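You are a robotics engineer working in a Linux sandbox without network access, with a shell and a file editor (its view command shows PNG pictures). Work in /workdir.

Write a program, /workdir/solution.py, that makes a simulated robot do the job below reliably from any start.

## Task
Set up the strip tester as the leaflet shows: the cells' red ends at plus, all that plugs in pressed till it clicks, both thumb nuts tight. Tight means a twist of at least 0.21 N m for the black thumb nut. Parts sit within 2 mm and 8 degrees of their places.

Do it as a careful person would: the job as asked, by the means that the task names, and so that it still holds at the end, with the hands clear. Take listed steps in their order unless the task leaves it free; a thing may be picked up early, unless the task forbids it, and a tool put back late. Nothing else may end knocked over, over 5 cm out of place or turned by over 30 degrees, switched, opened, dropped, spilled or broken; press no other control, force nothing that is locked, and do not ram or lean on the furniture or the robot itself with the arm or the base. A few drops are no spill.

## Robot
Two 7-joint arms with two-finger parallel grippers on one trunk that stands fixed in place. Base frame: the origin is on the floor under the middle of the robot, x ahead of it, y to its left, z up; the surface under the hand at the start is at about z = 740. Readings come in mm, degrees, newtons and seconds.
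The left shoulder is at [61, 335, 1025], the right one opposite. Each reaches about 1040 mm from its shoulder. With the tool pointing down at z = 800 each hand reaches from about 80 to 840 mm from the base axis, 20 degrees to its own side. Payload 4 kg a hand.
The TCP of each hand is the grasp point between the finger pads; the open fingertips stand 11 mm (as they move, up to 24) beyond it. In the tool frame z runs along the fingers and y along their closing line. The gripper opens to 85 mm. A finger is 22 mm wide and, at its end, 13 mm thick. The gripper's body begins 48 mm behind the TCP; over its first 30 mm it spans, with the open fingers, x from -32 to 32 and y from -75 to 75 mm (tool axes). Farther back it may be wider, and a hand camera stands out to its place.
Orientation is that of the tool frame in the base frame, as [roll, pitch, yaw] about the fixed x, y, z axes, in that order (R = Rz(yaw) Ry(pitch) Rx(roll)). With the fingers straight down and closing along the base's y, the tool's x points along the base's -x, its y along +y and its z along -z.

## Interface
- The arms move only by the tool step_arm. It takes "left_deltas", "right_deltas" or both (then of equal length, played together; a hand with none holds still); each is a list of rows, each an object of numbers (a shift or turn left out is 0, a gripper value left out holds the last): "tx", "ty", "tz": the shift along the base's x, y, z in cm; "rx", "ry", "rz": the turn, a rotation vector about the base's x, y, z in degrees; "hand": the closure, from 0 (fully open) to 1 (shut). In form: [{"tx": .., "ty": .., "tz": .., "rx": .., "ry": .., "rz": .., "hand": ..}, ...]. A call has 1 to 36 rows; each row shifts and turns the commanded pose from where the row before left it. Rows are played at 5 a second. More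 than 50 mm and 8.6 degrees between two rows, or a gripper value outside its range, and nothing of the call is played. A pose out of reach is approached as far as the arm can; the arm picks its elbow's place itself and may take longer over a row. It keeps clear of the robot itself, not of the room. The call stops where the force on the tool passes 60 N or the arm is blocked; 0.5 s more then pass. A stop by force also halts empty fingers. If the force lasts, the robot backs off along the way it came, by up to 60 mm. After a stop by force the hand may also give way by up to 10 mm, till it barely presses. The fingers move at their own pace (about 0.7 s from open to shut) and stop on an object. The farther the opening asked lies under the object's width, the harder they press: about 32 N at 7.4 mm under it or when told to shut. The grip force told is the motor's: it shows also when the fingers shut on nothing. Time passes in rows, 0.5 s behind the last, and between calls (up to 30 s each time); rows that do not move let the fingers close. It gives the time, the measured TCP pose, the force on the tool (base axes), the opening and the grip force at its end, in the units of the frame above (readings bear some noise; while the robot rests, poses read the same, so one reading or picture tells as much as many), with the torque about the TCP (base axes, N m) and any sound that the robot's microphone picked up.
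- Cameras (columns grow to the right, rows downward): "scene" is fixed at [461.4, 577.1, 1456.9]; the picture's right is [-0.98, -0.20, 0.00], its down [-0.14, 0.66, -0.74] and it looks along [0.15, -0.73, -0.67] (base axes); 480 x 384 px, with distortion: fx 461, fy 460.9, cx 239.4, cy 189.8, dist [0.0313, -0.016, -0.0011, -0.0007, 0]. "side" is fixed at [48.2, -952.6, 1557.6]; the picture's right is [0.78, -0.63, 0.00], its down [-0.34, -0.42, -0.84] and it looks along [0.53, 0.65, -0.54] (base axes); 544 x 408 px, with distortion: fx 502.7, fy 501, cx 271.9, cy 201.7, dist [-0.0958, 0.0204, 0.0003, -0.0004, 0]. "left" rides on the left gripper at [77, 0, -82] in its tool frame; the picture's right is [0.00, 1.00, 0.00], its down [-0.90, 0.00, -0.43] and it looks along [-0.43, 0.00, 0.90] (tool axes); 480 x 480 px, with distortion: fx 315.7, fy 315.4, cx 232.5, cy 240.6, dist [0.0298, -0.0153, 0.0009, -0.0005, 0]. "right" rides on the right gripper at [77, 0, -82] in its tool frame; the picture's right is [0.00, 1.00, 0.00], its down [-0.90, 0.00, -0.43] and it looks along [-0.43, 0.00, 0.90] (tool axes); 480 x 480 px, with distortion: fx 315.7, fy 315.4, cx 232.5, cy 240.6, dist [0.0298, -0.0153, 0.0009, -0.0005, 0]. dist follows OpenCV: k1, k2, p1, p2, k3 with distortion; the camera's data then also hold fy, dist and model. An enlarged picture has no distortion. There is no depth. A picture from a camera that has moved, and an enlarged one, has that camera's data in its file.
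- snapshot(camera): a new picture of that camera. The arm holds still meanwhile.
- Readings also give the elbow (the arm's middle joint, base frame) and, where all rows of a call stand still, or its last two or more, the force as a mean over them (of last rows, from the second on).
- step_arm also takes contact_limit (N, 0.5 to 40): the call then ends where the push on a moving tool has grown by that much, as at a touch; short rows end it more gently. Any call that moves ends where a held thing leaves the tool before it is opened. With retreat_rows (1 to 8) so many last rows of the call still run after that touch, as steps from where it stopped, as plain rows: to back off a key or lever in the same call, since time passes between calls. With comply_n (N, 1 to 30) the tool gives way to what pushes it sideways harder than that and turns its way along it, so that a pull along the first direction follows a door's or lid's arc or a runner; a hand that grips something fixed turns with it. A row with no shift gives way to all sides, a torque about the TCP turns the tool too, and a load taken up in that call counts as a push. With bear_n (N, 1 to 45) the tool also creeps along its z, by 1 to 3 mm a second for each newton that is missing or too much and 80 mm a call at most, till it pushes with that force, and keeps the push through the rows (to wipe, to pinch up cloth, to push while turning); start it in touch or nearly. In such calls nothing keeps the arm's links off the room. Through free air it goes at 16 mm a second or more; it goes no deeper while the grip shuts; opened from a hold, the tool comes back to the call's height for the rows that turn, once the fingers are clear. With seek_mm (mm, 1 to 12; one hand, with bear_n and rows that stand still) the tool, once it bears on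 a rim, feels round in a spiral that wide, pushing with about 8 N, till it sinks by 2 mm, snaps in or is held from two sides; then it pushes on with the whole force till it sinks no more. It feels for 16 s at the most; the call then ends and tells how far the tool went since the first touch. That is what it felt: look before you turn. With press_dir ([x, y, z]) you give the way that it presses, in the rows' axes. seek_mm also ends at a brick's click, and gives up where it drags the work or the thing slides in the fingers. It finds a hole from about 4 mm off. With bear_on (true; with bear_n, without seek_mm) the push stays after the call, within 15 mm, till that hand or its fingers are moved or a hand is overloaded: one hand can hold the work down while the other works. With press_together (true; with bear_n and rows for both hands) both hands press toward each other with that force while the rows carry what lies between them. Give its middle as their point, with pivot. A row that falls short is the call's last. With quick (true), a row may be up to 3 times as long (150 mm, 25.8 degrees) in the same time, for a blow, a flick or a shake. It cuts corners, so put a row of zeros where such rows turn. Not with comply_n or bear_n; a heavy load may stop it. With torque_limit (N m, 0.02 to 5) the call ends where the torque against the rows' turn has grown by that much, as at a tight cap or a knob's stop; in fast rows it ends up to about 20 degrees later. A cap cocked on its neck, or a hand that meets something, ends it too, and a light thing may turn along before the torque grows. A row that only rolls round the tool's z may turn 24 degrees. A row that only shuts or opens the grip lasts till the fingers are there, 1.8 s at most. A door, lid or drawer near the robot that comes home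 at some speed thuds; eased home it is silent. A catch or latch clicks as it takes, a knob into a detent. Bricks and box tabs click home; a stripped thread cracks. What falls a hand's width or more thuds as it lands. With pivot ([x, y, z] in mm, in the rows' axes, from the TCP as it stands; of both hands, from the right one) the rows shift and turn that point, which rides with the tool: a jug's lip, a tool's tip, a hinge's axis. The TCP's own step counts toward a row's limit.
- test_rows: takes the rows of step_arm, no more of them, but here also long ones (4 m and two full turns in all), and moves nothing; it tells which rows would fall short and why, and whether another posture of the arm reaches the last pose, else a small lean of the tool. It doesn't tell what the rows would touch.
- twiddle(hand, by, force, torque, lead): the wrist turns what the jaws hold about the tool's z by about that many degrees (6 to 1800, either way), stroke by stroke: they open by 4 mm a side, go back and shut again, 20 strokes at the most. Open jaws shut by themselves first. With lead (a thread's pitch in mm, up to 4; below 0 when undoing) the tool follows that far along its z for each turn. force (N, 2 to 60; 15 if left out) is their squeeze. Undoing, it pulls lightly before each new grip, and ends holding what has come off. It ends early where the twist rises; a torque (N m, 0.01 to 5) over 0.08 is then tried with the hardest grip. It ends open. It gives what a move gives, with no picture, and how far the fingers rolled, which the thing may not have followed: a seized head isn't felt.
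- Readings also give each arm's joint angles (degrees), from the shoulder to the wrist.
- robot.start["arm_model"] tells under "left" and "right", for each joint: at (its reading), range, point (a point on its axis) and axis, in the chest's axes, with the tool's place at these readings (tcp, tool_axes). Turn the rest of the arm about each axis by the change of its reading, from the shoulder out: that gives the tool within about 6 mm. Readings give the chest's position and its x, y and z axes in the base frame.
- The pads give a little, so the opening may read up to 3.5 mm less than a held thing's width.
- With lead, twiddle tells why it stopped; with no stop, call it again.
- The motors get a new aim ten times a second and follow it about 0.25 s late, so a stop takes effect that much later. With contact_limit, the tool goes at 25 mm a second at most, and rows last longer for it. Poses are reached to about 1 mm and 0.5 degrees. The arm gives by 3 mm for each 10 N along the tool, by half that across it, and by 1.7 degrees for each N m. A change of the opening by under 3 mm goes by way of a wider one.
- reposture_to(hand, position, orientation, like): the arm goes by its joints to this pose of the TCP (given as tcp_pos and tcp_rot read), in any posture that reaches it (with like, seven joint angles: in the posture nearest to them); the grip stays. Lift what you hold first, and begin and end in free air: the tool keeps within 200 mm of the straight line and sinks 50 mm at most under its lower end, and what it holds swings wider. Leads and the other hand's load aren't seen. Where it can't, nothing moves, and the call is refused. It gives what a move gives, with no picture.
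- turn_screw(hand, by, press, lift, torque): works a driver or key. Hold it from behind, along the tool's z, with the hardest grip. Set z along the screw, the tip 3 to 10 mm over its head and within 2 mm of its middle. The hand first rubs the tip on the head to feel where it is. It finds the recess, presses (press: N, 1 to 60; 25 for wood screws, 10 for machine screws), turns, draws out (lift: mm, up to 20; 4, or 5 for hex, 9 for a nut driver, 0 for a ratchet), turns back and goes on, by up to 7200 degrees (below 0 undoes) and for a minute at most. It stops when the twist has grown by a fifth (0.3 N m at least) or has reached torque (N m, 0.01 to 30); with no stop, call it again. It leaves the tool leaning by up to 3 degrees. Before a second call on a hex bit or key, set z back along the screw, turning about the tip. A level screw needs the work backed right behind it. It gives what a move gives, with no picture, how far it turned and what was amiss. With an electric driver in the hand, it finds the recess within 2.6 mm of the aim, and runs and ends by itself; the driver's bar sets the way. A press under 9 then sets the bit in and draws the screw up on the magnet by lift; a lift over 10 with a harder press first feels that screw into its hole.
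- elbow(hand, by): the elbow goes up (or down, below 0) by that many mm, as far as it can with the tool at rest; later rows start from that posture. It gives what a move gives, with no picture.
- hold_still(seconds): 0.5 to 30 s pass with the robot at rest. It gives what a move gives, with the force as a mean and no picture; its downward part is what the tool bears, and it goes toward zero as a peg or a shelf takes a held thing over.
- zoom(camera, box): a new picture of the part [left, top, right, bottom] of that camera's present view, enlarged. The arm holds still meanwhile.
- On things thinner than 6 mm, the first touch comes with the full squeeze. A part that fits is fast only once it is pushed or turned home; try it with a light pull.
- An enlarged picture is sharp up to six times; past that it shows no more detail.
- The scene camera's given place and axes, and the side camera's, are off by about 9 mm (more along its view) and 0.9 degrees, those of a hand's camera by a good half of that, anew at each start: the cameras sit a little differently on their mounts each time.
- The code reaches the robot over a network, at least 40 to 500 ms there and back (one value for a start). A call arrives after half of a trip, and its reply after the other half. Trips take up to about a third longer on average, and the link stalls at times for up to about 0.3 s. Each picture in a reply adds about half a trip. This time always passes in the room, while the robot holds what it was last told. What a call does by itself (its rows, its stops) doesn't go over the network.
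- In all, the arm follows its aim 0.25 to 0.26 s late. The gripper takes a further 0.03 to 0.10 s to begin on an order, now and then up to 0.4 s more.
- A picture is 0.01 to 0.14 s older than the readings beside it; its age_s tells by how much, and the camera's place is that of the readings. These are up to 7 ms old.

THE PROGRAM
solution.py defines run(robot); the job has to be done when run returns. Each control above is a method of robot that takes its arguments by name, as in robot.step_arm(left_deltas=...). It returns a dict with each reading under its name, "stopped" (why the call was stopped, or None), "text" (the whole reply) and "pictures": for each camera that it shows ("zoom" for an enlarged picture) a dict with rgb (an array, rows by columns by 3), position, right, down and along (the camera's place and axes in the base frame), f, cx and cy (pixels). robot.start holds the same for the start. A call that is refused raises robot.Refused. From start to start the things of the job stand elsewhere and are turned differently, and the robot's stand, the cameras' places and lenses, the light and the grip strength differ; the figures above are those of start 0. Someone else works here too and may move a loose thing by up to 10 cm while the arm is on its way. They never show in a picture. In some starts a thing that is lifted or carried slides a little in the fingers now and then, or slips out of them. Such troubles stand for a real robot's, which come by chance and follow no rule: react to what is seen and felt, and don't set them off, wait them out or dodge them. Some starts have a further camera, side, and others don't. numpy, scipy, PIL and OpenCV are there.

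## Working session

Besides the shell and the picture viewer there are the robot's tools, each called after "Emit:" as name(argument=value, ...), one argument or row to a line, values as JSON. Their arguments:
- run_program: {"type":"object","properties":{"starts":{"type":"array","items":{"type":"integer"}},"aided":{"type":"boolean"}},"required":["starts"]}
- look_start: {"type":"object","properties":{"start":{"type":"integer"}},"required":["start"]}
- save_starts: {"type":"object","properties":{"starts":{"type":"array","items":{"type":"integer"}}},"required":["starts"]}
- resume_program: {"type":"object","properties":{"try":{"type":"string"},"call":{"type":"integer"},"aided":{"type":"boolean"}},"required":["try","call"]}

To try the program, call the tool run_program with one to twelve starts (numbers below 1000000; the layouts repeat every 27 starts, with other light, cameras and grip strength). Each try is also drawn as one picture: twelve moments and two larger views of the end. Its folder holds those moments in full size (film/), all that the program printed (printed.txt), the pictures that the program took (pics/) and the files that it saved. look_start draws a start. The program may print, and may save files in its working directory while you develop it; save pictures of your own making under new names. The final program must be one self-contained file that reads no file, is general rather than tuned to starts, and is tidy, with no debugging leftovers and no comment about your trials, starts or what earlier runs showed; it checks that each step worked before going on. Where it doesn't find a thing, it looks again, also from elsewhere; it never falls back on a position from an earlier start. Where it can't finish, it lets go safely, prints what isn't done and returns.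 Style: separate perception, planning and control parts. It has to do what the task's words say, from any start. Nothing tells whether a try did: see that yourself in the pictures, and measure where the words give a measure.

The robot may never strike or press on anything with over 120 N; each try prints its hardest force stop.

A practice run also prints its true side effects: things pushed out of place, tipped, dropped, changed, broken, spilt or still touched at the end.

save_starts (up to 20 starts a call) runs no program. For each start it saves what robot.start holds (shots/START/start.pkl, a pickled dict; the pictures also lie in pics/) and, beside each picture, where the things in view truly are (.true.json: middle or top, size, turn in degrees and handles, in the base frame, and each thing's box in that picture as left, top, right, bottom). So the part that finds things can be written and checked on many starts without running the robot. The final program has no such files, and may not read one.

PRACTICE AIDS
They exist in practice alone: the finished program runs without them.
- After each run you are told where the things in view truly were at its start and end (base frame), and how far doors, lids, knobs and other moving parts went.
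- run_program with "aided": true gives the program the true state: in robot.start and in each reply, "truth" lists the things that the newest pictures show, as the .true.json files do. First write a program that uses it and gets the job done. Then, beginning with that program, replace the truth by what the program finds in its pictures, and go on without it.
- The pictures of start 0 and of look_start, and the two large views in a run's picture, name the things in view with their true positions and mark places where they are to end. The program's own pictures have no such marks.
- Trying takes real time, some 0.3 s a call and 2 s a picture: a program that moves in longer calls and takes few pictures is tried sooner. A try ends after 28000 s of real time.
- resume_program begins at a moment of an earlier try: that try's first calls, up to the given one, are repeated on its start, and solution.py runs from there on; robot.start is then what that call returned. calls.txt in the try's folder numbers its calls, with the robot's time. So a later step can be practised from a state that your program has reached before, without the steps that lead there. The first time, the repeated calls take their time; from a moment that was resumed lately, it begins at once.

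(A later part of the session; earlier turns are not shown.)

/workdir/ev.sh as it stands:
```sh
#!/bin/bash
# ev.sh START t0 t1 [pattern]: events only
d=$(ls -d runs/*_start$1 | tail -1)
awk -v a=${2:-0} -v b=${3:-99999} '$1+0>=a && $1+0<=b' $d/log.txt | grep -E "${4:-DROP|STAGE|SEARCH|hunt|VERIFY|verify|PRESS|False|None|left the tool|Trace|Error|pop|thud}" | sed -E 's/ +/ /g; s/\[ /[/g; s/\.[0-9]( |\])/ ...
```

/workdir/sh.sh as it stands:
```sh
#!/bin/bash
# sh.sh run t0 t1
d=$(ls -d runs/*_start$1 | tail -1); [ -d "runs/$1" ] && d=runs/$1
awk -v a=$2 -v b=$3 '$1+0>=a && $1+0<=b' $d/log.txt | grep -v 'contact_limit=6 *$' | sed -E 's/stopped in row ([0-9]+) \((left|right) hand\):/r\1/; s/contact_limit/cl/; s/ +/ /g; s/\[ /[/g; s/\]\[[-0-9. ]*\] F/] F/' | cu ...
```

```bash
cd /workdir && cat src/x_debug.py rl.py; ./ev.sh 216 0 3000 | head -80
```

```text
import resource,pickle,time,traceback,sys
np.set_printoptions(suppress=True,precision=1,linewidth=250,floatmode='fixed')
class D:
    f=None;cap=2100;over=False;t=0.;hunts=[];plans=[];views=[];fits=[];depth=0;job=None;truth=None
def P(*a):
    if D.f: print(f'{D.t:6.1f}'+' '*D.depth,*a,file=D.f,flush=True)
def ps(p): y,l=yaw_and_lean(p.R);return f'{p.p} y{y:.0f} l{l.round().astype(int)}'
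def dv(a,b,R=np.eye(3)): return f'{(a.p-b.p)@R}{turn_vector(a.R@b.R.T)@R}'
def desc(x):
    if isinstance(x,Arm):return x.name[0].upper()
    if isinstance(x,Part):return f'<{x.kind.name} {x.centre} t{x.pose.tilt:.0f} h{x.pose.heading:.0f} s{x.score:.2f}>'
    if isinstance(x,Kind):return x.name
    if isinstance(x,Move):return f'<move {x.cost:.1f} {desc(x.arm)} {desc(x.part)} pick {ps(x.pick)} w{x.width:.0f} to {x.goal and x.goal.p} {"fit" if x.fitting else "STAGE"}>'
    if isinstance(x,Pose):return f'{x.p}'
    if isinstance(x,(tuple,)):return ' '.join(map(desc,x))
    if isinstance(x,(list,set,dict)):return f'[{len(x)}]'
    return str(x)
def trace(cls,name):
    f=getattr(cls,name)
    def g(self,*a,**k):
        P(name.upper(),*map(desc,a));D.depth+=1
        try: r=f(self,*a,**k)
        finally: D.depth-=1
        if r is not None or name=='take':P(name,'->',desc(r))
        return r
    setattr(cls,name,g)
for _n in('survey','search','take','insert','set_down','fit','press','tighten','scan','examine','verify','audit','park'): trace(Job,_n)
_call=Rig.call
def call(self,control,**k):
    r=_call(self,control,**k);D.t=r['t'];D.r=r
    if D.t>D.cap and not D.over: D.over=True;raise Trouble('practice time cap')
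    if control!='step_arm':P(control.upper(),[a.joints for a in self.arms if a.name==k.get('hand')],r['stopped'])
    return r
Rig.call=call
_follow=Rig.follow
def follow(self,arm,poses,opening=None,**k):
    n=len(self.sounds);last=([arm.aim]+[p for p in poses if isinstance(p,Pose)])[-1];r=_follow(self,arm,poses,opening,**k)
    st=(r or '').replace("the force on the tool changed by as much as was asked; the commanded pose now lies on the row's line, as far along as the tool got",'TOUCH')[:110]
    P('.',sys._getframe(1).f_code.co_name,desc(arm),len(poses),ps(arm.pose),'e',arm.pose.p-last.p,f'{arm.pose.gap(last)[1]:.1f}','F',arm.force,'T',(100*arm.torque).round().astype(int),f'w{arm.opening:.1f}/{arm.squeeze:.0f} sw{arm.swivel:.0f}',*[','.join(f'{j:.0f}' for j in arm.joints)]*(sys._getframe(1).f_code.co_name in('travel','glide')),*[f'{a}={b}' for a,b in k.items() if a!='press_dir'],'STOP:'*bool(r)+st,*['HEARD:'+s for s in self.sounds[n:]])
    return r
Rig.follow=follow
_picture=Rig.picture
def picture(self,arm,*a):
    v=_picture(self,arm,*a);v.n=len(D.views)
    D.views.append(dict(jpg=cv2.imencode('.jpg',v.rgb,[cv2.IMWRITE_JPEG_QUALITY,96,cv2.IMWRITE_JPEG_SAMPLING_FACTOR,cv2.IMWRITE_JPEG_SAMPLING_FACTOR_444])[1],told=(v.told.p,v.told.R),f=v.focal[0],c=v.centre,arm=arm.name,reading=(arm.pose.p,arm.pose.R),w=arm.opening,t=D.t,by=sys._getframe(1).f_code.co_name));return v
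Rig.picture=picture
_refit=refit
def refit(part,views,blockers,spread,reaches,axes=np.eye(3)):
    r=_refit(part,views,blockers,spread,reaches,axes);by=sys._getframe(1).f_code.co_name
    if by!='settle':
        P('~',by,part.kind.name,f'v{views[0].n}',f's{r.score:.2f} c{colour_fit(r,views):.2f}',f'{(r.centre-part.centre)@axes}{turn_vector(r.pose.R@part.pose.R.T)@axes}')
        D.fits.append(dict(v=[v.n for v in views],kind=part.kind.name,a=(part.pose.p,part.pose.R),b=(r.pose.p,r.pose.R),s=r.score,by=by,step=sys._getframe(2).f_code.co_name))
    return r
_sih=seen_in_hand
def seen_in_hand(held,view):
    r=_sih(held,view);a,b=view.tool@held.pose,view.tool@r.pose;kind=held.kind
    P('~ inhand',kind.name,f'v{view.n} s{r.score:.2f}',f'{r.centre-held.centre}{turn_vector(r.pose.R@held.pose.R.T)}')
    D.fits.append(dict(v=[view.n],kind=kind.name,a=(a.p,a.R),b=(b.p,b.R),s=r.score,by='inhand',step='bring'));return r
def snap(b): return dict(T=(b.tester.pose.p,b.tester.pose.R),clutter=cv2.imencode('.png',b.clutter.astype('u2'))[1],extent=b.extent,**{k:[(p.kind.name,p.pose.p,p.pose.R) for p in getattr(b,k)] for k in('fixtures','loose','fitted')})
_lik=likeliest
def likeliest(kind,views,centre,reach,ground,known,guesses=()):
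    t=time.process_time();r=_lik(kind,views,centre,reach,ground,known,guesses);P(f'hunt#{len(D.hunts)} v{views[0].n if views else -1}+{len(views)} r{reach} {time.process_time()-t:.0f}s',*map(desc,r[:3]))
    D.hunts.append(dict(kind=kind.name,v=[v.n for v in views],centre=centre,reach=reach,bench=snap(D.job.bench),guesses=[(g.p,g.R) for g in guesses],found=[(p.pose.p,p.pose.R,p.score) for p in r]));return r
_best=best_move
def best_move(*a):
    t=time.process_time();r=_best(*a);P(f'plan#{len(D.plans)} {time.process_time()-t:.1f}s');D.plans.append(dict(bench=snap(a[0]),kind=a[2][0].kind.name,goals=[(g.p,g.R) for g in a[3]]));return r
_find=find_parts
def find_parts(views,*a):
    t=time.process_time();r=_find(views,*a);P(f'find v{views[0].n}+{len(views)} {time.process_time()-t:.1f}s',*map(desc,r));return r
_init=Job.__init__
def init(self,robot): _init(self,robot);D.job=self
Job.__init__=init
_do=Job.do
def do(self):
    try:_do(self)
    except Exception as e:
        if not isinstance(e,Trouble):P(traceback.format_exc());print(traceback.format_exc()[-700:])
        raise
Job.do=do
_run=run
def run(robot):
    D.f=open('log.txt','w')
    try: _run(robot)
    except Exception: P(traceback.format_exc());print(traceback.format_exc()[-700:])
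    j=D.job;b=j.bench;print('fitted',b and len(b.fitted),'t',D.t,'MB',resource.getrusage(0).ru_maxrss>>10,'cpu',round(time.process_time()))
    pickle.dump(dict(views=D.views,fits=D.fits,hunts=D.hunts,plans=D.plans,arms={a.name:((a.camera.p,a.camera.R),a.camera_offset,a.white) for a in j.arms},bench=b and snap(b)),open('log.pkl','wb'))
exec(open('dev.py').read())
import sys
from truths import load
ST0=pickle.load(open('shots/0/start.pkl','rb'))
BY={k.name:k for k in [*[k for s in LEAFLET for k,_ in s],*HOLDERS]}
class Run:
    def __init__(s,d):
        d=d if os.path.exists(d) else sorted(glob.glob(f'runs/*_start{d}'))[-1];s.d=d
        L=s.L=pickle.load(open(d+'/log.pkl','rb'));s.arms={n:Arm(n,ST0) for n in('left','right')};s.fits=L['fits']
        for n,(c,o,w) in L['arms'].items(): a=s.arms[n];a.camera=Pose(*c);a.camera_offset=o;a.white=w
        if L['bench']:s.b=s.bench(L['bench'])
    def bench(s,B):
        b=Bench(Pose(*B['T']));b.clutter=cv2.imdecode(B['clutter'],-1).astype('f4');b.extent=B['extent']
        for k in('fixtures','loose','fitted'): setattr(b,k,[Part(BY[n],Pose(p,R)) for n,p,R in B[k]])
        return b
    def hunt(s,n):
        h=s.L['hunts'][n];b=s.bench(h['bench']);V=[s.view(k) for k in h['v']]
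        return likeliest(BY[h['kind']],V,h['centre'],h['reach'],b.ground(),b.solid,[Pose(*g) for g in h['guesses']]),V,b
    def hunt_pics(s,n,views=(0,2),size=300):
        h=s.L['hunts'][n];k=BY[h['kind']];V=[s.view(h['v'][i]) for i in views if i<len(h['v'])]
        if not h['found']: return [cv2.resize(v.rgb[:,:,::-1],(size,size),interpolation=cv2.INTER_AREA) for v in V]
        p=Part(k,Pose(*h['found'][0][:2]));return [crop(v,[p.placed],p.centre,k.shape.radius+20,size) for v in V]
    def view(s,n):
        l=s.L['views'][n];R=l['told'][1]
        v=View(dict(rgb=cv2.imdecode(l['jpg'],1),position=l['told'][0],right=R[:,0],down=R[:,1],along=R[:,2],f=l['f'],cx=l['c'][0],cy=l['c'][1]),s.arms[l['arm']])
        v.opening=l['w'];v.reading=Pose(*l['reading']);v.n=n;v.t=l['t'];return v
    def show(s,fits,out='v/a.png',cols=5,scale=.6):
        o=[];lab=[]
        for f in fits:
            v=s.view(f['v'][0]);o.append(overlay(v,[(BY[f['kind']].shape,Pose(*f['b']))]));lab.append(f"v{v.n} {f['by'][:7]} {f['s']:.2f}")
        montage(o,out,cols,scale,lab)
 161 insert -> False
 163 . slide R 7 [800 -70 830] y-88 l[5 44] e [-4 5 -11] 0 F [0 -0 -0] T [1 -2 1] w30.0/42 sw44 HEARD:pop
 181 PRESS <block [809 -37 787] t0 h-0 s1.00>
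 191 PRESS <block [809 -58 787] t0 h-0 s1.00>
 245 . seek R 3 [810 -96 816] y-87 l[3 43] e [5 -0 5] 2 F [-3 12 16] T [56 19 -3] w30.2/41 sw82 bear_n=10 seek_mm=4 HEARD:pop HEARD:pop
 247 insert -> False
 268 insert -> False
 291 hunt#0 v31+4 r35 11s <block [709 177 752] t0 h-180 s0.91>
 291 PRESS <block [809 -37 787] t0 h-0 s1.00>
 309 PRESS <block [809 -58 787] t0 h-0 s1.00>
 364 insert -> False
 386 insert -> False
 410 hunt#1 v38+4 r35 12s <block [711 181 752] t0 h-180 s0.90>
 469 insert -> False
 496 insert -> False
 520 hunt#2 v45+4 r35 12s <block [711 179 752] t0 h0 s0.89>
 611 insert -> False
 638 insert -> False
 665 hunt#3 v55+4 r35 13s <block [566 -59 752] t0 h-0 s0.96>
 730 insert -> False
 757 insert -> False
 782 hunt#4 v62+4 r35 13s <block [566 -59 752] t0 h180 s0.90>
 846 insert -> False
 874 insert -> False
 898 hunt#5 v69+4 r35 11s <block [566 -58 752] t0 h180 s0.87>
 955 insert -> False
 973 insert -> False
 995 hunt#6 v76+4 r35 10s <block [709 178 752] t0 h-1 s0.96>
1053 insert -> False
1082 insert -> False
1105 hunt#7 v83+4 r35 11s <block [711 176 752] t0 h-1 s0.88>
1163 insert -> False
1235 insert -> False
1255 insert -> False
1279 hunt#8 v94+4 r35 12s <block [560 -55 752] t0 h-0 s0.93>
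1339 insert -> False
1358 insert -> False
1382 hunt#9 v101+4 r35 12s <block [561 -54 752] t0 h1 s0.92>
1437 insert -> False
1464 insert -> False
1466 . slide R 6 [795 -127 825] y-88 l[4 28] e [-9 6 -11] 1 F [-0 -2 0] T [-3 -3 -4] w30.0/42 sw19 HEARD:pop
1487 hunt#10 v108+4 r35 11s <block [560 -55 752] t0 h-179 s0.95>
1487 PRESS <block [809 -79 787] t0 h-0 s1.00>
1506 PRESS <block [809 -100 787] t0 h-0 s1.00>
1513 . slide R 3 [805 -103 843] y-135 l[14 14] e [-1 -0 -3] 0 F [-0 -0 0] T [0 3 1] w0.0/34 sw2 HEARD:pop
1558 insert -> False
1584 insert -> False
1608 hunt#11 v115+4 r35 11s <block [560 -55 752] t0 h0 s0.95>
1608 PRESS <block [809 -79 787] t0 h-0 s1.00>
1628 PRESS <block [809 -100 787] t0 h-0 s1.00>
1680 insert -> False
1707 insert -> False
1729 hunt#12 v122+4 r35 11s <block [560 -55 752] t0 h0 s0.97>
1783 insert -> False
1811 insert -> False
1833 hunt#13 v129+4 r35 10s <block [561 -56 752] t0 h0 s0.94>
1887 insert -> False
1910 hunt#14 v136+4 r35 12s <block [562 -54 752] t0 h-180 s0.93>
1959 TAKE <move 20 L <block [722 116 752] t0 h51 s0.71> pick [722 116 771] y51 l[0 0] w18 to [555 -55 740] STAGE>
1972 SEARCH block [722 116 752]
1982 hunt#15 v144+4 r160 16s <block [685 94 752] t0 h-130 s0.72>
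2008 hunt#16 v148+4 r12 10s <block [685 94 752] t0 h50 s0.91>
2008 take -> None
2008 TAKE <move 20 L <block [685 94 752] t0 h50 s0.91> pick [687 97 770] y50 l[0 0] w18 to [555 -55 740] STAGE>
2081 insert -> False
```

```bash
cd /workdir && ./sh.sh 216 40 430 210 | cut -c1-200 | head -150; ls runs/024_start216
```

```text
 41.5 . glide R 12 [739.8 -159.3 977.8] y-165 l[20 0] e [-1.2 0.6 -0.2] 0.2 F [0.8 0.7 0.2] T [1 1 3] w85.3/0 sw10 12,44,-10,57,15,61,-8 
 43.1 . glide R 4 [740.6 -268.6 979.6] y-165 l[20 0] e [-0.4 1.3 1.6] 0.1 F [0.0 0.1 0.4] T [-2 1 0] w85.3/0 sw9 0,41,-12,63,13,57,2 
 44.7 . glide R 4 [739.2 -379.6 978.5] y-165 l[20 0] e [-1.8 0.3 0.5] 0.1 F [-0.3 0.5 -0.6] T [-1 -3 0] w85.3/0 sw11 -12,41,-14,64,10,56,14 
 46.4 . glide R 5 [759.2 -358.6 1055.1] y180 l[36 0] e [0.7 1.4 -0.1] 0.2 F [0.4 -0.4 0.3] T [-1 1 2] w85.3/0 sw8 -10,31,-11,74,7,39,-2 
 47.9 . glide R 3 [757.9 -410.8 1055.1] y-180 l[36 0] e [-0.6 -0.8 -0.1] 0.3 F [0.0 0.3 0.0] T [2 1 -1] w85.3/0 sw9 -17,32,-14,73,4,40,5 
 52.7 . glide R 20 [381.8 -470.6 1031.4] y-70 l[0 0] e [1.8 -0.6 1.4] 0.3 F [0.6 -0.3 0.0] T [4 0 1] w85.3/0 sw9 -60,11,-43,100,8,72,125 
 52.7 find v0+12 35.9s <press plate [635.3 50.4 755.2] t2 h90 s0.87> <end stop [782.2 99.8 756.0] t0 h7 s0.87> <probe block [562.5 -80.6 752.5] t0 h160 s0.80> <thumb nut [743.5 -294.3 747.5] t0 h0 s0.
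 52.7 find v0+12 3.4s <cell holder [624.8 -304.7 746.0] t0 h-0 s0.70> <plate holder [636.5 50.4 744.7] t8 h0 s0.69> <strip holder [634.9 -164.5 746.0] t0 h0 s0.56>
 52.7 plan#0 2.4s
 52.7 TAKE <move 5.4 L <probe block [699.9 205.6 752.5] t0 h36 s0.69> pick [688.6 197.3 777.8] y36 l[24 18] w18 to [809.4 -37.2 775.0] fit>
 85.6 . travel L 12 [665.1 179.6 855.6] y36 l[24 18] e [0.7 0.1 0.8] 0.3 F [0.1 -0.2 0.5] T [0 -2 -1] w35.8/0 sw2 25,45,-2,84,42,45,88 
 85.6 ~ sight probe block v18 s0.97 c1.00 [0.3 0.4 0.0][0.0 -0.0 0.9]
 87.4 . travel L 4 [690.4 198.9 802.7] y37 l[24 18] e [1.4 1.4 -0.1] 0.3 F [-0.2 -0.3 -0.1] T [-2 1 0] w35.8/0 sw1 24,51,-0,82,44,40,86 
 89.0 . slide L 5 [690.0 197.1 777.9] y37 l[24 18] e [1.0 -0.4 0.1] 0.3 F [0.8 -0.1 0.0] T [-6 2 -1] w35.8/0 sw1 cl=5 
 90.2 . take L 1 [689.9 196.6 778.2] y37 l[24 18] e [0.5 -0.7 0.3] 0.2 F [0.1 -0.2 -0.5] T [0 1 4] w18.4/42 sw0 
 91.4 . slide L 3 [689.8 196.4 783.2] y37 l[24 18] e [0.2 -0.6 -0.8] 0.1 F [-0.1 0.5 -1.0] T [2 0 -1] w18.4/41 sw1 cl=12 
 92.5 . slide L 3 [689.3 196.1 806.0] y37 l[24 18] e [-0.4 -0.7 0.3] 0.1 F [-0.5 0.0 -0.4] T [1 1 0] w18.4/42 sw2 
 92.5 take -> <probe block [0.8 1.3 29.2] t150 h180 s0.97>
 92.5 FIT L <probe block [0.8 1.3 29.2] t150 h180 s0.97> [809.4 -37.2 775.0]
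 96.5 . travel L 15 [795.9 -35.4 837.3] y-0 l[30 0] e [0.3 1.8 -0.9] 0.1 F [0.5 0.0 0.4] T [-1 -2 0] w18.4/42 sw19 26,68,-19,40,42,53,130 
 96.5 ~ inhand probe block v19 s0.97 [0.4 -0.2 -0.4][-0.1 -0.6 0.0]
 96.5 INSERT L <probe block [1.2 -0.2 28.8] t151 h180 s0.97> [796.3 -36.9 813.2] [809.4 -37.2 775.0]
 98.1 . slide L 4 [796.8 -36.7 823.6] y-0 l[29 0] e [0.5 0.2 -0.6] 0.0 F [0.2 0.6 0.4] T [-2 -1 2] w18.4/41 sw19 cl=4 
 100.4 . lower L 7 [796.8 -37.6 813.4] y-0 l[30 0] e [0.5 -0.7 3.2] 0.4 F [-1.3 0.5 -1.4] T [1 -27 -1] w18.4/42 sw20 cl=4 STOP:r7 TOUCH HEARD:snap
 100.4 insert -> True
 102.1 . release L 4 [796.4 -37.3 829.9] y-0 l[29 0] e [-0.4 0.3 1.5] 0.5 F [0.0 -0.2 -0.3] T [-1 2 0] w36.1/0 sw20 
 104.2 . travel L 5 [767.8 -37.2 891.1] y-0 l[29 0] e [0.9 -0.4 0.6] 0.2 F [0.4 -1.2 -0.3] T [2 6 -2] w36.1/0 sw20 27,61,-20,45,40,56,130 
 104.2 ~ sight probe block v20 s0.97 c1.00 [0.1 -0.4 0.0][0.0 -0.0 -0.1]
 104.2 plan#1 9.8s
 104.2 TAKE <move 18.9 R <probe block [571.6 97.0 752.5] t0 h46 s0.70> pick [582.0 86.8 775.8] y-44 l[-29 28] w30 to [809.4 -58.2 775.0] fit>
 104.2 PARK L
 119.0 . park L 17 [379.0 471.1 1030.6] y70 l[0 0] e [-1.0 1.1 0.6] 0.3 F [-0.6 -0.1 -0.3] T [-1 2 0] w36.1/0 sw3 
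 119.0 park -> True
 123.6 . travel R 16 [597.5 54.1 848.0] y-44 l[-28 28] e [0.3 -1.4 1.1] 0.2 F [0.2 0.4 -0.4] T [1 -2 0] w42.8/0 sw50 14,80,-46,18,7,99,107 
 123.6 ~ sight probe block v21 s0.98 c1.00 [-0.5 0.5 -0.0][-0.0 -0.0 0.5]
 125.5 . travel R 4 [580.7 87.5 800.8] y-43 l[-29 27] e [-0.8 0.2 -0.0] 0.4 F [0.2 -0.3 0.6] T [0 -2 -1] w42.8/0 sw49 17,83,-45,21,7,93,107 
 127.1 . slide R 5 [582.4 87.6 776.5] y-43 l[-29 28] e [0.8 0.2 0.7] 0.2 F [0.2 0.3 0.4] T [-2 -2 -1] w42.8/0 sw48 cl=5 
 128.3 . take R 1 [583.0 87.3 776.8] y-43 l[-29 27] e [1.1 -0.2 0.7] 0.1 F [-0.3 0.7 -0.8] T [3 -1 0] w30.0/42 sw46 
 129.6 . slide R 3 [583.3 86.6 782.8] y-43 l[-29 28] e [0.9 -0.8 0.4] 0.1 F [-0.4 0.0 0.2] T [-1 1 1] w30.0/42 sw49 cl=12 
 130.8 . slide R 3 [582.4 86.7 803.3] y-43 l[-29 27] e [-0.3 -0.4 -1.2] 0.1 F [-0.9 0.1 -1.1] T [-2 2 0] w30.0/42 sw47 
 130.8 take -> <probe block [-3.4 -0.9 28.7] t140 h90 s0.98>
 130.8 FIT R <probe block [-3.4 -0.9 28.7] t140 h90 s0.98> [809.4 -58.2 775.0]
 135.3 . travel R 17 [806.1 -74.0 851.4] y-87 l[5 40] e [0.8 0.2 1.2] 0.3 F [0.1 0.5 0.1] T [2 0 3] w30.0/42 sw43 -0,80,-42,18,2,75,88 
 135.3 ~ inhand probe block v22 s0.89 [-2.1 0.1 3.4][0.2 -1.8 -0.0]
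 137.8 . travel R 2 [804.9 -75.0 855.3] y-88 l[5 42] e [-0.0 0.6 1.6] 0.2 F [-0.5 -0.5 -0.3] T [-3 -4 -2] w30.0/42 sw45 -1,80,-43,19,1,75,88 
 137.8 ~ inhand probe block v23 s0.89 [-1.2 0.1 1.7][0.2 -1.1 -0.1]
 137.8 INSERT R <probe block [-6.8 0.2 33.8] t137 h90 s0.89> [804.6 -76.4 816.6] [809.4 -58.2 775.0]
 140.4 . slide R 7 [802.9 -75.5 827.0] y-88 l[6 43] e [-1.7 0.9 -0.6] 0.3 F [-0.5 -0.1 0.1] T [1 -2 0] w30.0/42 sw46 cl=4 
 142.4 . lower R 7 [805.3 -76.0 813.6] y-88 l[5 43] e [0.7 0.4 0.0] 0.3 F [1.5 2.3 0.5] T [3 -5 -1] w30.0/42 sw44 cl=4 
 159.8 . seek R 3 [805.5 -74.0 812.1] y-89 l[6 42] e [0.6 2.2 -1.5] 1.3 F [-0.8 -7.7 9.5] T [-19 14 3] w30.0/42 sw43 bear_n=10 seek_mm=4 
 161.5 . slide R 6 [805.6 -74.0 811.9] y-89 l[6 43] e [-0.2 -2.4 10.6] 0.3 F [-1.9 -8.7 15.1] T [-12 21 9] w30.0/42 sw44 cl=16 
 161.5 insert -> False
 163.5 . slide R 7 [800.2 -70.7 830.4] y-88 l[5 44] e [-4.4 5.7 -11.2] 0.6 F [0.5 -0.4 -0.2] T [1 -2 1] w30.0/42 sw44 HEARD:pop
 165.1 . travel R 3 [804.8 -76.7 854.9] y-87 l[5 43] e [-0.0 -0.4 -0.5] 0.3 F [-0.2 -0.1 -0.9] T [3 1 2] w30.0/41 sw46 -2,80,-42,19,-1,75,89 
 165.1 ~ inhand probe block v24 s0.86 [0.1 0.3 -0.0][0.3 -0.7 0.0]
 165.1 INSERT R <probe block [-6.7 0.3 33.8] t137 h90 s0.86> [804.4 -76.8 816.2] [809.4 -58.2 775.0]
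 167.9 . slide R 8 [803.3 -75.6 827.3] y-87 l[5 44] e [-1.1 1.2 0.1] 0.3 F [0.1 -0.2 -0.9] T [-1 3 -1] w30.0/42 sw46 cl=4 
 169.8 . lower R 7 [804.6 -76.0 816.6] y-88 l[6 44] e [0.2 0.8 3.4] 0.3 F [0.8 0.6 4.1] T [7 5 2] w30.0/42 sw45 cl=4 
 178.0 . seek R 3 [807.3 -75.1 811.4] y-87 l[3 42] e [2.8 1.3 -2.8] 2.8 F [3.8 3.1 -0.1] T [-12 5 3] w30.0/42 sw53 bear_n=10 seek_mm=4 STOP:r3 it sank and bears again, or is held from two sides; the c
 178.0 insert -> True
 179.7 . release R 4 [800.1 -75.8 826.7] y-87 l[3 42] e [1.2 -0.2 0.3] 0.1 F [0.0 0.4 -0.5] T [-3 -1 3] w47.7/0 sw46 
 181.7 . travel R 5 [798.9 -117.5 884.8] y-88 l[5 44] e [-0.4 0.7 0.5] 0.1 F [0.2 -0.2 -0.6] T [-2 0 -3] w47.7/0 sw41 -7,76,-42,24,-3,75,91 
 181.7 ~ sight probe block v25 s0.98 c1.00 [-0.4 0.9 0.0][-0.0 0.0 1.2]
 181.7 PRESS <probe block [809.4 -37.2 787.5] t0 h-0 s1.00>
 187.1 . travel R 19 [805.5 -37.4 840.0] y-165 l[19 5] e [0.0 0.8 -1.7] 0.2 F [-0.4 -0.5 -0.6] T [1 -2 0] w0.0/33 sw6 21,67,-4,34,6,60,-9 
 190.1 . slide R 12 [806.4 -37.7 824.2] y-165 l[19 5] e [0.9 0.5 5.5] 0.3 F [-3.6 -1.9 6.1] T [0 14 4] w0.0/32 sw6 cl=11 HEARD:snap
 191.3 . slide R 3 [804.0 -38.5 842.0] y-165 l[19 5] e [-1.5 -0.3 -4.7] 0.2 F [0.2 -0.6 0.7] T [3 0 -2] w0.0/33 sw5 
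 191.3 PRESS <probe block [809.4 -58.2 787.5] t0 h-0 s1.00>
 192.9 . travel R 2 [804.6 -59.8 842.2] y-165 l[19 5] e [-0.8 -0.6 0.5] 0.5 F [0.5 -0.6 -0.7] T [-2 4 -1] w0.0/33 sw5 20,65,-3,38,6,58,-8 
 195.9 . slide R 12 [806.0 -59.0 824.9] y-165 l[20 5] e [0.6 0.2 6.2] 0.2 F [-3.2 -1.1 7.8] T [-1 7 2] w0.0/32 sw6 cl=11 
 197.1 . slide R 3 [803.4 -61.1 842.6] y-165 l[19 5] e [-2.0 -1.9 -4.1] 0.3 F [-0.4 0.5 -0.4] T [-4 0 -1] w0.0/33 sw5 
 197.1 plan#2 8.3s
 197.1 TAKE <move 17.8 R <probe block [548.4 45.8 752.5] t0 h-3 s0.78> pick [547.6 31.1 775.8] y-93 l[2 40] w30 to [809.4 -79.2 775.0] fit>
 209.6 . travel R 15 [546.6 -6.4 846.8] y-93 l[2 40] e [1.1 1.0 0.1] 0.2 F [0.7 0.1 0.1] T [-1 5 1] w47.7/0 sw42 -15,57,-52,95,8,27,66 
 209.6 ~ sight probe block v26 s1.00 c1.00 [0.1 0.7 -0.0][-0.0 0.0 -0.3]
 211.5 . travel R 4 [549.2 32.0 800.5] y-93 l[2 40] e [1.6 0.2 -0.3] 0.3 F [0.1 -0.7 -0.1] T [-2 3 1] w47.7/0 sw42 -8,62,-48,93,9,21,64 
 213.1 . slide R 5 [547.6 31.8 775.3] y-93 l[2 40] e [-0.0 -0.0 -0.5] 0.3 F [-1.4 0.3 -0.1] T [-1 2 -1] w47.7/0 sw42 cl=5 
 214.3 . take R 1 [548.1 31.5 775.6] y-93 l[3 40] e [0.5 -0.3 0.0] 0.3 F [-0.5 0.5 0.9] T [-2 1 -4] w30.2/42 sw42 
 215.5 . slide R 3 [547.5 31.6 782.8] y-93 l[3 40] e [-0.3 -0.1 1.2] 0.2 F [-0.3 -0.2 1.2] T [-3 -3 -1] w30.2/42 sw42 cl=12 
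 216.7 . slide R 3 [547.1 32.6 804.1] y-93 l[3 40] e [-0.6 1.0 0.0] 0.1 F [0.7 0.1 -0.1] T [-4 -1 1] w30.2/42 sw42 
 216.7 take -> <probe block [-3.3 -0.5 27.3] t140 h90 s1.00>
 216.7 FIT R <probe block [-3.3 -0.5 27.3] t140 h90 s1.00> [809.4 -79.2 775.0]
 220.7 . travel R 13 [806.5 -93.8 847.7] y-88 l[5 40] e [0.9 0.5 -1.4] 0.1 F [0.5 -0.4 -0.1] T [0 1 -2] w30.2/41 sw54 -3,81,-52,19,11,75,87 
 220.7 ~ inhand probe block v27 s0.91 [-2.1 0.2 3.1][0.1 -1.3 0.1]
 222.7 . travel R 2 [806.3 -95.5 852.8] y-88 l[5 41] e [1.2 -0.3 0.4] 0.2 F [-0.9 0.8 -1.0] T [1 0 0] w30.2/42 sw56 -3,82,-52,17,11,77,88 
 222.7 ~ inhand probe block v28 s0.90 [0.0 0.2 -0.1][0.2 -0.9 0.1]
 222.7 INSERT R <probe block [-5.5 0.4 30.3] t138 h90 s0.90> [804.9 -95.6 813.3] [809.4 -79.2 775.0]
 225.5 . slide R 8 [804.0 -95.0 824.9] y-88 l[5 42] e [-0.9 0.6 0.6] 0.4 F [0.0 0.1 0.4] T [0 2 2] w30.2/42 sw54 cl=4 
 227.5 . lower R 7 [805.2 -95.6 811.4] y-88 l[6 43] e [0.3 0.0 1.1] 0.6 F [2.0 2.8 2.2] T [9 -8 -5] w30.2/42 sw54 cl=4 
 245.8 . seek R 3 [810.6 -96.3 816.1] y-87 l[3 43] e [5.7 -0.5 5.5] 2.0 F [-3.7 12.8 16.9] T [56 19 -3] w30.2/41 sw82 bear_n=10 seek_mm=4 HEARD:pop HEARD:pop
 247.9 . slide R 7 [809.1 -103.4 815.4] y-88 l[4 44] e [5.9 -5.3 11.9] 0.7 F [1.4 8.9 24.9] T [70 9 -7] w30.2/42 sw56 cl=16 
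 247.9 insert -> False
 249.7 . slide R 6 [801.8 -104.2 816.7] y-88 l[4 40] e [-3.1 -8.6 -21.6] 2.6 F [0.8 -1.4 1.8] T [-4 -1 -3] w30.2/42 sw49 
 252.6 . travel R 10 [804.7 -95.7 852.9] y-88 l[5 42] e [-0.6 -0.1 0.7] 0.2 F [-0.5 -0.2 0.0] T [-5 -4 -3] w30.2/42 sw52 -4,81,-49,19,6,76,89 
 252.6 ~ inhand probe block v29 s0.92 [1.7 0.4 -3.0][0.3 -2.1 0.2]
 254.4 . travel R 2 [804.6 -95.2 849.4] y-87 l[5 44] e [-0.8 0.4 1.2] 0.2 F [-0.1 -0.4 -0.5] T [1 3 -2] w30.2/42 sw50 -5,82,-50,21,5,74,90 
 254.4 ~ inhand probe block v30 s0.98 [0.0 0.2 -0.0][0.1 -0.1 0.1]
 254.4 INSERT R <probe block [-3.7 0.6 27.3] t136 h90 s0.98> [805.2 -95.6 809.4] [809.4 -79.2 775.0]
 256.8 . slide R 8 [805.4 -94.8 820.7] y-87 l[5 44] e [0.2 0.8 0.3] 0.2 F [-0.3 0.4 -0.7] T [2 3 2] w30.2/42 sw50 cl=4 
 258.6 . lower R 7 [805.0 -94.5 813.9] y-88 l[5 45] e [-0.2 1.1 7.5] 0.5 F [0.2 2.6 1.1] T [10 -2 -1] w30.2/42 sw52 cl=4 STOP:r6 TOUCH
 266.6 . seek R 3 [807.2 -93.8 808.5] y-88 l[4 45] e [2.2 0.7 -5.4] 1.3 F [-0.7 0.7 0.7] T [4 7 1] w30.2/42 sw55 bear_n=10 seek_mm=4 STOP:r3 it sank and bears again, or is held from two sides; the com
 268.4 . slide R 6 [806.7 -93.5 808.3] y-88 l[4 45] e [2.0 0.4 7.8] 0.5 F [0.3 -0.6 8.5] T [4 5 1] w30.2/42 sw54 cl=16 
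 268.4 insert -> False
 270.2 . slide R 6 [803.4 -95.8 827.8] y-88 l[5 44] e [-1.8 -0.2 -6.6] 0.3 F [0.0 -0.4 -0.4] T [-1 1 1] w30.2/42 sw49 
 270.2 SET_DOWN R <probe block [-3.7 0.6 27.3] t136 h90 s0.98>
 274.9 . travel R 17 [707.3 163.9 806.6] y-87 l[5 44] e [0.3 0.2 1.1] 0.1 F [0.0 0.4 0.9] T [-2 -1 0] w30.2/41 sw45 12,77,-45,43,4,44,75 
 278.5 . slide R 17 [706.8 163.5 773.6] y-88 l[5 44] e [-0.2 -0.2 10.1] 0.1 F [-0.2 0.7 1.0] T [1 2 3] w30.2/42 sw46 cl=3 STOP:r15 TOUCH
 280.3 . release R 4 [704.8 163.4 787.7] y-88 l[5 44] e [-0.4 -0.1 -0.8] 0.1 F [-0.5 -0.4 0.0] T [0 -2 0] w47.8/0 sw45 
 280.3 EXAMINE <probe block [709.8 179.9 751.6] t6 h0 s1.00> 35
 283.2 . travel R 8 [708.7 57.9 921.7] y-80 l[0 36] e [-0.9 -0.3 1.0] 0.1 F [0.8 0.0 -0.9] T [0 -1 2] w85.2/0 sw40 7,67,-43,36,6,68,77 
 285.8 . travel R 8 [635.8 140.2 943.2] y-60 l[21 12] e [-0.1 1.8 1.3] 0.2 F [1.0 0.5 0.8] T [-1 -2 2] w85.2/0 sw21 31,51,-24,55,29,56,64 
 288.3 . travel R 7 [636.6 139.6 942.3] y-100 l[21 12] e [0.1 1.1 0.1] 0.2 F [-0.1 0.6 -0.4] T [-1 0 3] w85.2/0 sw15 34,50,-16,56,21,53,28 
 291.0 . travel R 8 [668.2 106.1 942.3] y-140 l[12 21] e [0.1 -1.0 0.0] 0.2 F [0.7 -0.3 0.1] T [-3 0 0] w85.2/0 sw15 24,52,-17,50,4,57,6 
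 291.0 hunt#0 v31+4 r35 11s <probe block [709.9 177.0 752.5] t0 h-180 s0.91>
 291.0 examine -> True
 291.0 PRESS <probe block [809.4 -37.2 787.5] t0 h-0 s1.00>
 305.2 . travel R 11 [806.9 -38.8 840.2] y-165 l[19 5] e [1.4 -0.6 -1.5] 0.5 F [-0.8 0.5 0.6] T [0 2 1] w0.0/33 sw6 21,67,-4,33,7,60,-9 
 308.2 . slide R 12 [806.1 -38.2 826.1] y-165 l[20 5] e [0.6 0.0 7.4] 0.4 F [-2.7 -1.3 8.2] T [0 9 2] w0.0/33 sw5 cl=11 
 309.4 . slide R 3 [803.3 -37.1 841.4] y-165 l[19 5] e [-2.2 1.1 -5.3] 0.4 F [0.4 -0.5 -0.5] T [0 -3 -2] w0.0/33 sw5 
 309.4 PRESS <probe block [809.4 -58.2 787.5] t0 h-0 s1.00>
 310.9 . travel R 2 [805.7 -59.9 842.7] y-165 l[19 5] e [0.3 -0.7 1.0] 0.4 F [0.2 0.5 0.7] T [0 1 -1] w0.0/33 sw7 20,65,-4,37,7,58,-8 
 313.9 . slide R 12 [806.4 -60.0 818.5] y-165 l[19 5] e [1.0 -0.8 -0.2] 0.4 F [0.6 -0.5 0.4] T [2 -1 0] w0.0/33 sw6 cl=11 
 315.1 . slide R 3 [805.7 -59.4 846.6] y-165 l[20 5] e [0.3 -0.2 -0.1] 0.4 F [-0.4 0.2 -0.6] T [-1 -2 -2] w0.0/33 sw6 
 315.1 plan#3 8.4s
 315.1 TAKE <move 16.8 R <probe block [709.9 177.0 752.5] t0 h-180 s0.91> pick [709.9 162.3 775.8] y-90 l[0 40] w30 to [809.4 -79.2 775.0] fit>
 329.1 . travel R 22 [708.0 121.9 845.0] y-90 l[0 40] e [-2.0 -1.9 -1.7] 0.3 F [-0.1 -0.2 0.0] T [-2 0 0] w48.3/0 sw45 11,76,-46,35,8,60,68 
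 329.1 ~ sight probe block v35 s1.00 c1.00 [0.8 0.6 0.0][-0.0 0.0 0.1]
 331.1 . travel R 4 [711.5 162.9 801.5] y-90 l[0 40] e [0.8 -0.0 0.7] 0.2 F [0.0 0.5 -0.5] T [-2 0 1] w48.3/0 sw49 17,82,-45,25,8,61,69 
 332.8 . slide R 6 [711.9 163.8 775.9] y-90 l[0 40] e [1.2 0.9 0.1] 0.2 F [-0.8 1.3 -0.3] T [-1 -4 0] w48.3/0 sw48 cl=5 
 334.0 . take R 1 [711.9 163.9 776.4] y-90 l[0 40] e [0.7 0.6 0.6] 0.1 F [0.4 -0.4 0.3] T [2 3 2] w30.3/42 sw48 
 335.2 . slide R 3 [712.1 164.1 782.8] y-89 l[0 40] e [0.6 0.6 0.7] 0.2 F [-0.1 0.2 -0.3] T [0 1 2] w30.3/42 sw46 cl=12 
 336.4 . slide R 3 [711.6 164.0 804.4] y-89 l[0 40] e [-0.1 0.2 0.0] 0.1 F [-0.4 0.4 -0.5] T [2 -3 0] w30.3/42 sw46 
 336.4 take -> <probe block [-4.9 -1.1 27.1] t140 h-90 s1.00>
 336.4 FIT R <probe block [-4.9 -1.1 27.1] t140 h-90 s1.00> [809.4 -79.2 775.0]
 340.5 . travel R 15 [805.0 -92.5 849.8] y-88 l[5 40] e [-0.5 0.6 -0.1] 0.2 F [0.1 -0.4 -0.7] T [-3 3 2] w30.3/42 sw50 -3,80,-48,20,7,75,87 
 340.5 ~ inhand probe block v36 s0.80 [0.5 0.1 0.3][0.1 -0.7 0.1]
 340.5 INSERT R <probe block [-4.4 0.1 27.4] t139 h-90 s0.80> [805.4 -94.0 810.8] [809.4 -79.2 775.0]
 343.4 . slide R 8 [805.4 -93.8 821.8] y-88 l[5 41] e [-0.0 0.2 -0.0] 0.4 F [0.2 -0.4 -0.8] T [1 2 4] w30.3/42 sw47 cl=4 
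 345.5 . lower R 7 [805.4 -93.7 812.7] y-87 l[5 42] e [-0.0 0.3 4.9] 0.5 F [0.6 0.6 0.8] T [5 2 -2] w30.3/42 sw50 cl=4 STOP:r7 TOUCH
 362.7 . seek R 3 [805.0 -94.3 812.9] y-86 l[5 43] e [-0.4 -0.6 0.2] 1.6 F [5.3 6.6 7.4] T [30 -7 -10] w30.3/42 sw52 bear_n=10 seek_mm=4 
 364.5 . slide R 6 [804.8 -94.4 812.7] y-86 l[5 43] e [0.6 0.8 9.9] 0.3 F [3.6 6.4 15.2] T [26 7 -6] w30.3/41 sw49 cl=16 
 364.5 insert -> False
 366.4 . slide R 6 [804.0 -99.8 823.2] y-88 l[5 40] e [-1.4 -5.8 -12.6] 1.4 F [0.7 -0.2 0.2] T [3 1 0] w30.3/42 sw50 
 368.4 . travel R 5 [805.1 -94.6 849.4] y-87 l[5 41] e [-0.5 -0.6 -0.3] 0.3 F [0.5 -0.5 -0.5] T [-1 3 4] w30.3/42 sw50 -3,80,-46,20,5,75,89 
 368.4 ~ inhand probe block v37 s0.96 [0.3 0.4 0.0][0.2 -0.0 0.2]
 368.4 INSERT R <probe block [-4.1 0.4 27.5] t139 h-90 s0.96> [805.1 -94.2 810.6] [809.4 -79.2 775.0]
 371.0 . slide R 7 [806.1 -95.0 821.9] y-88 l[6 41] e [1.0 -0.8 0.3] 0.5 F [0.3 0.0 -0.8] T [2 0 -1] w30.3/42 sw48 cl=4 
 373.1 . lower R 7 [805.1 -93.7 812.9] y-87 l[5 41] e [-0.0 0.5 5.3] 0.3 F [0.7 0.9 1.5] T [-3 -4 0] w30.3/42 sw48 cl=4 STOP:r7 TOUCH
 384.4 . seek R 3 [799.8 -69.3 816.0] y-86 l[2 40] e [-5.3 24.4 3.1] 3.2 F [-1.4 3.5 -0.3] T [-30 -5 -4] w30.2/42 sw80 bear_n=10 seek_mm=4 
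 386.9 . slide R 9 [797.0 -72.0 813.8] y-86 l[2 41] e [4.9 -1.2 9.7] 0.7 F [-3.4 -0.8 8.5] T [4 11 5] w30.2/41 sw44 cl=16 
calls.txt
film
film.png
log.pkl
log.txt
pics
printed.txt
solution.py
```

```bash
cd /workdir && cat sf.py && export OMP_NUM_THREADS=1 OPENBLAS_NUM_THREADS=1 && python3 sf.py 216:22,23,24,27,28,29,30,36,37,25
```

```text
exec(open('rl.py').read())
# sf.py START:v,v,... START:h3 ...
o=[];lab=[];S=int(os.environ.get('S',280))
for a in sys.argv[1:]:
    d,items=a.split(':');r=Run(d)
    for it in items.split(','):
        if it[0]=='h':
            ps=r.hunt_pics(int(it[1:]),size=S);o+=ps;lab+=[f'{d} {it}']*len(ps)
        elif it[0]=='r':
            o.append(cv2.resize((255*(r.view(int(it[1:])).rgb[:,:,::-1]/255.)**.75).astype('u1'),(S,S),interpolation=cv2.INTER_AREA));lab.append(f'{d} {it}')
        else:
            f=[f for f in r.fits if f['v'][0]==int(it)][-1];v=r.view(int(it))
            o.append(cv2.resize(overlay(v,[(BY[f['kind']].shape,Pose(*f['b']))]),(S,S),interpolation=cv2.INTER_AREA));lab.append(f"{d} v{it} {f['by'][:6]} {f['s']:.2f}")
montage(o,'v/a.png',int(os.environ.get('C',5)),1,lab)
```

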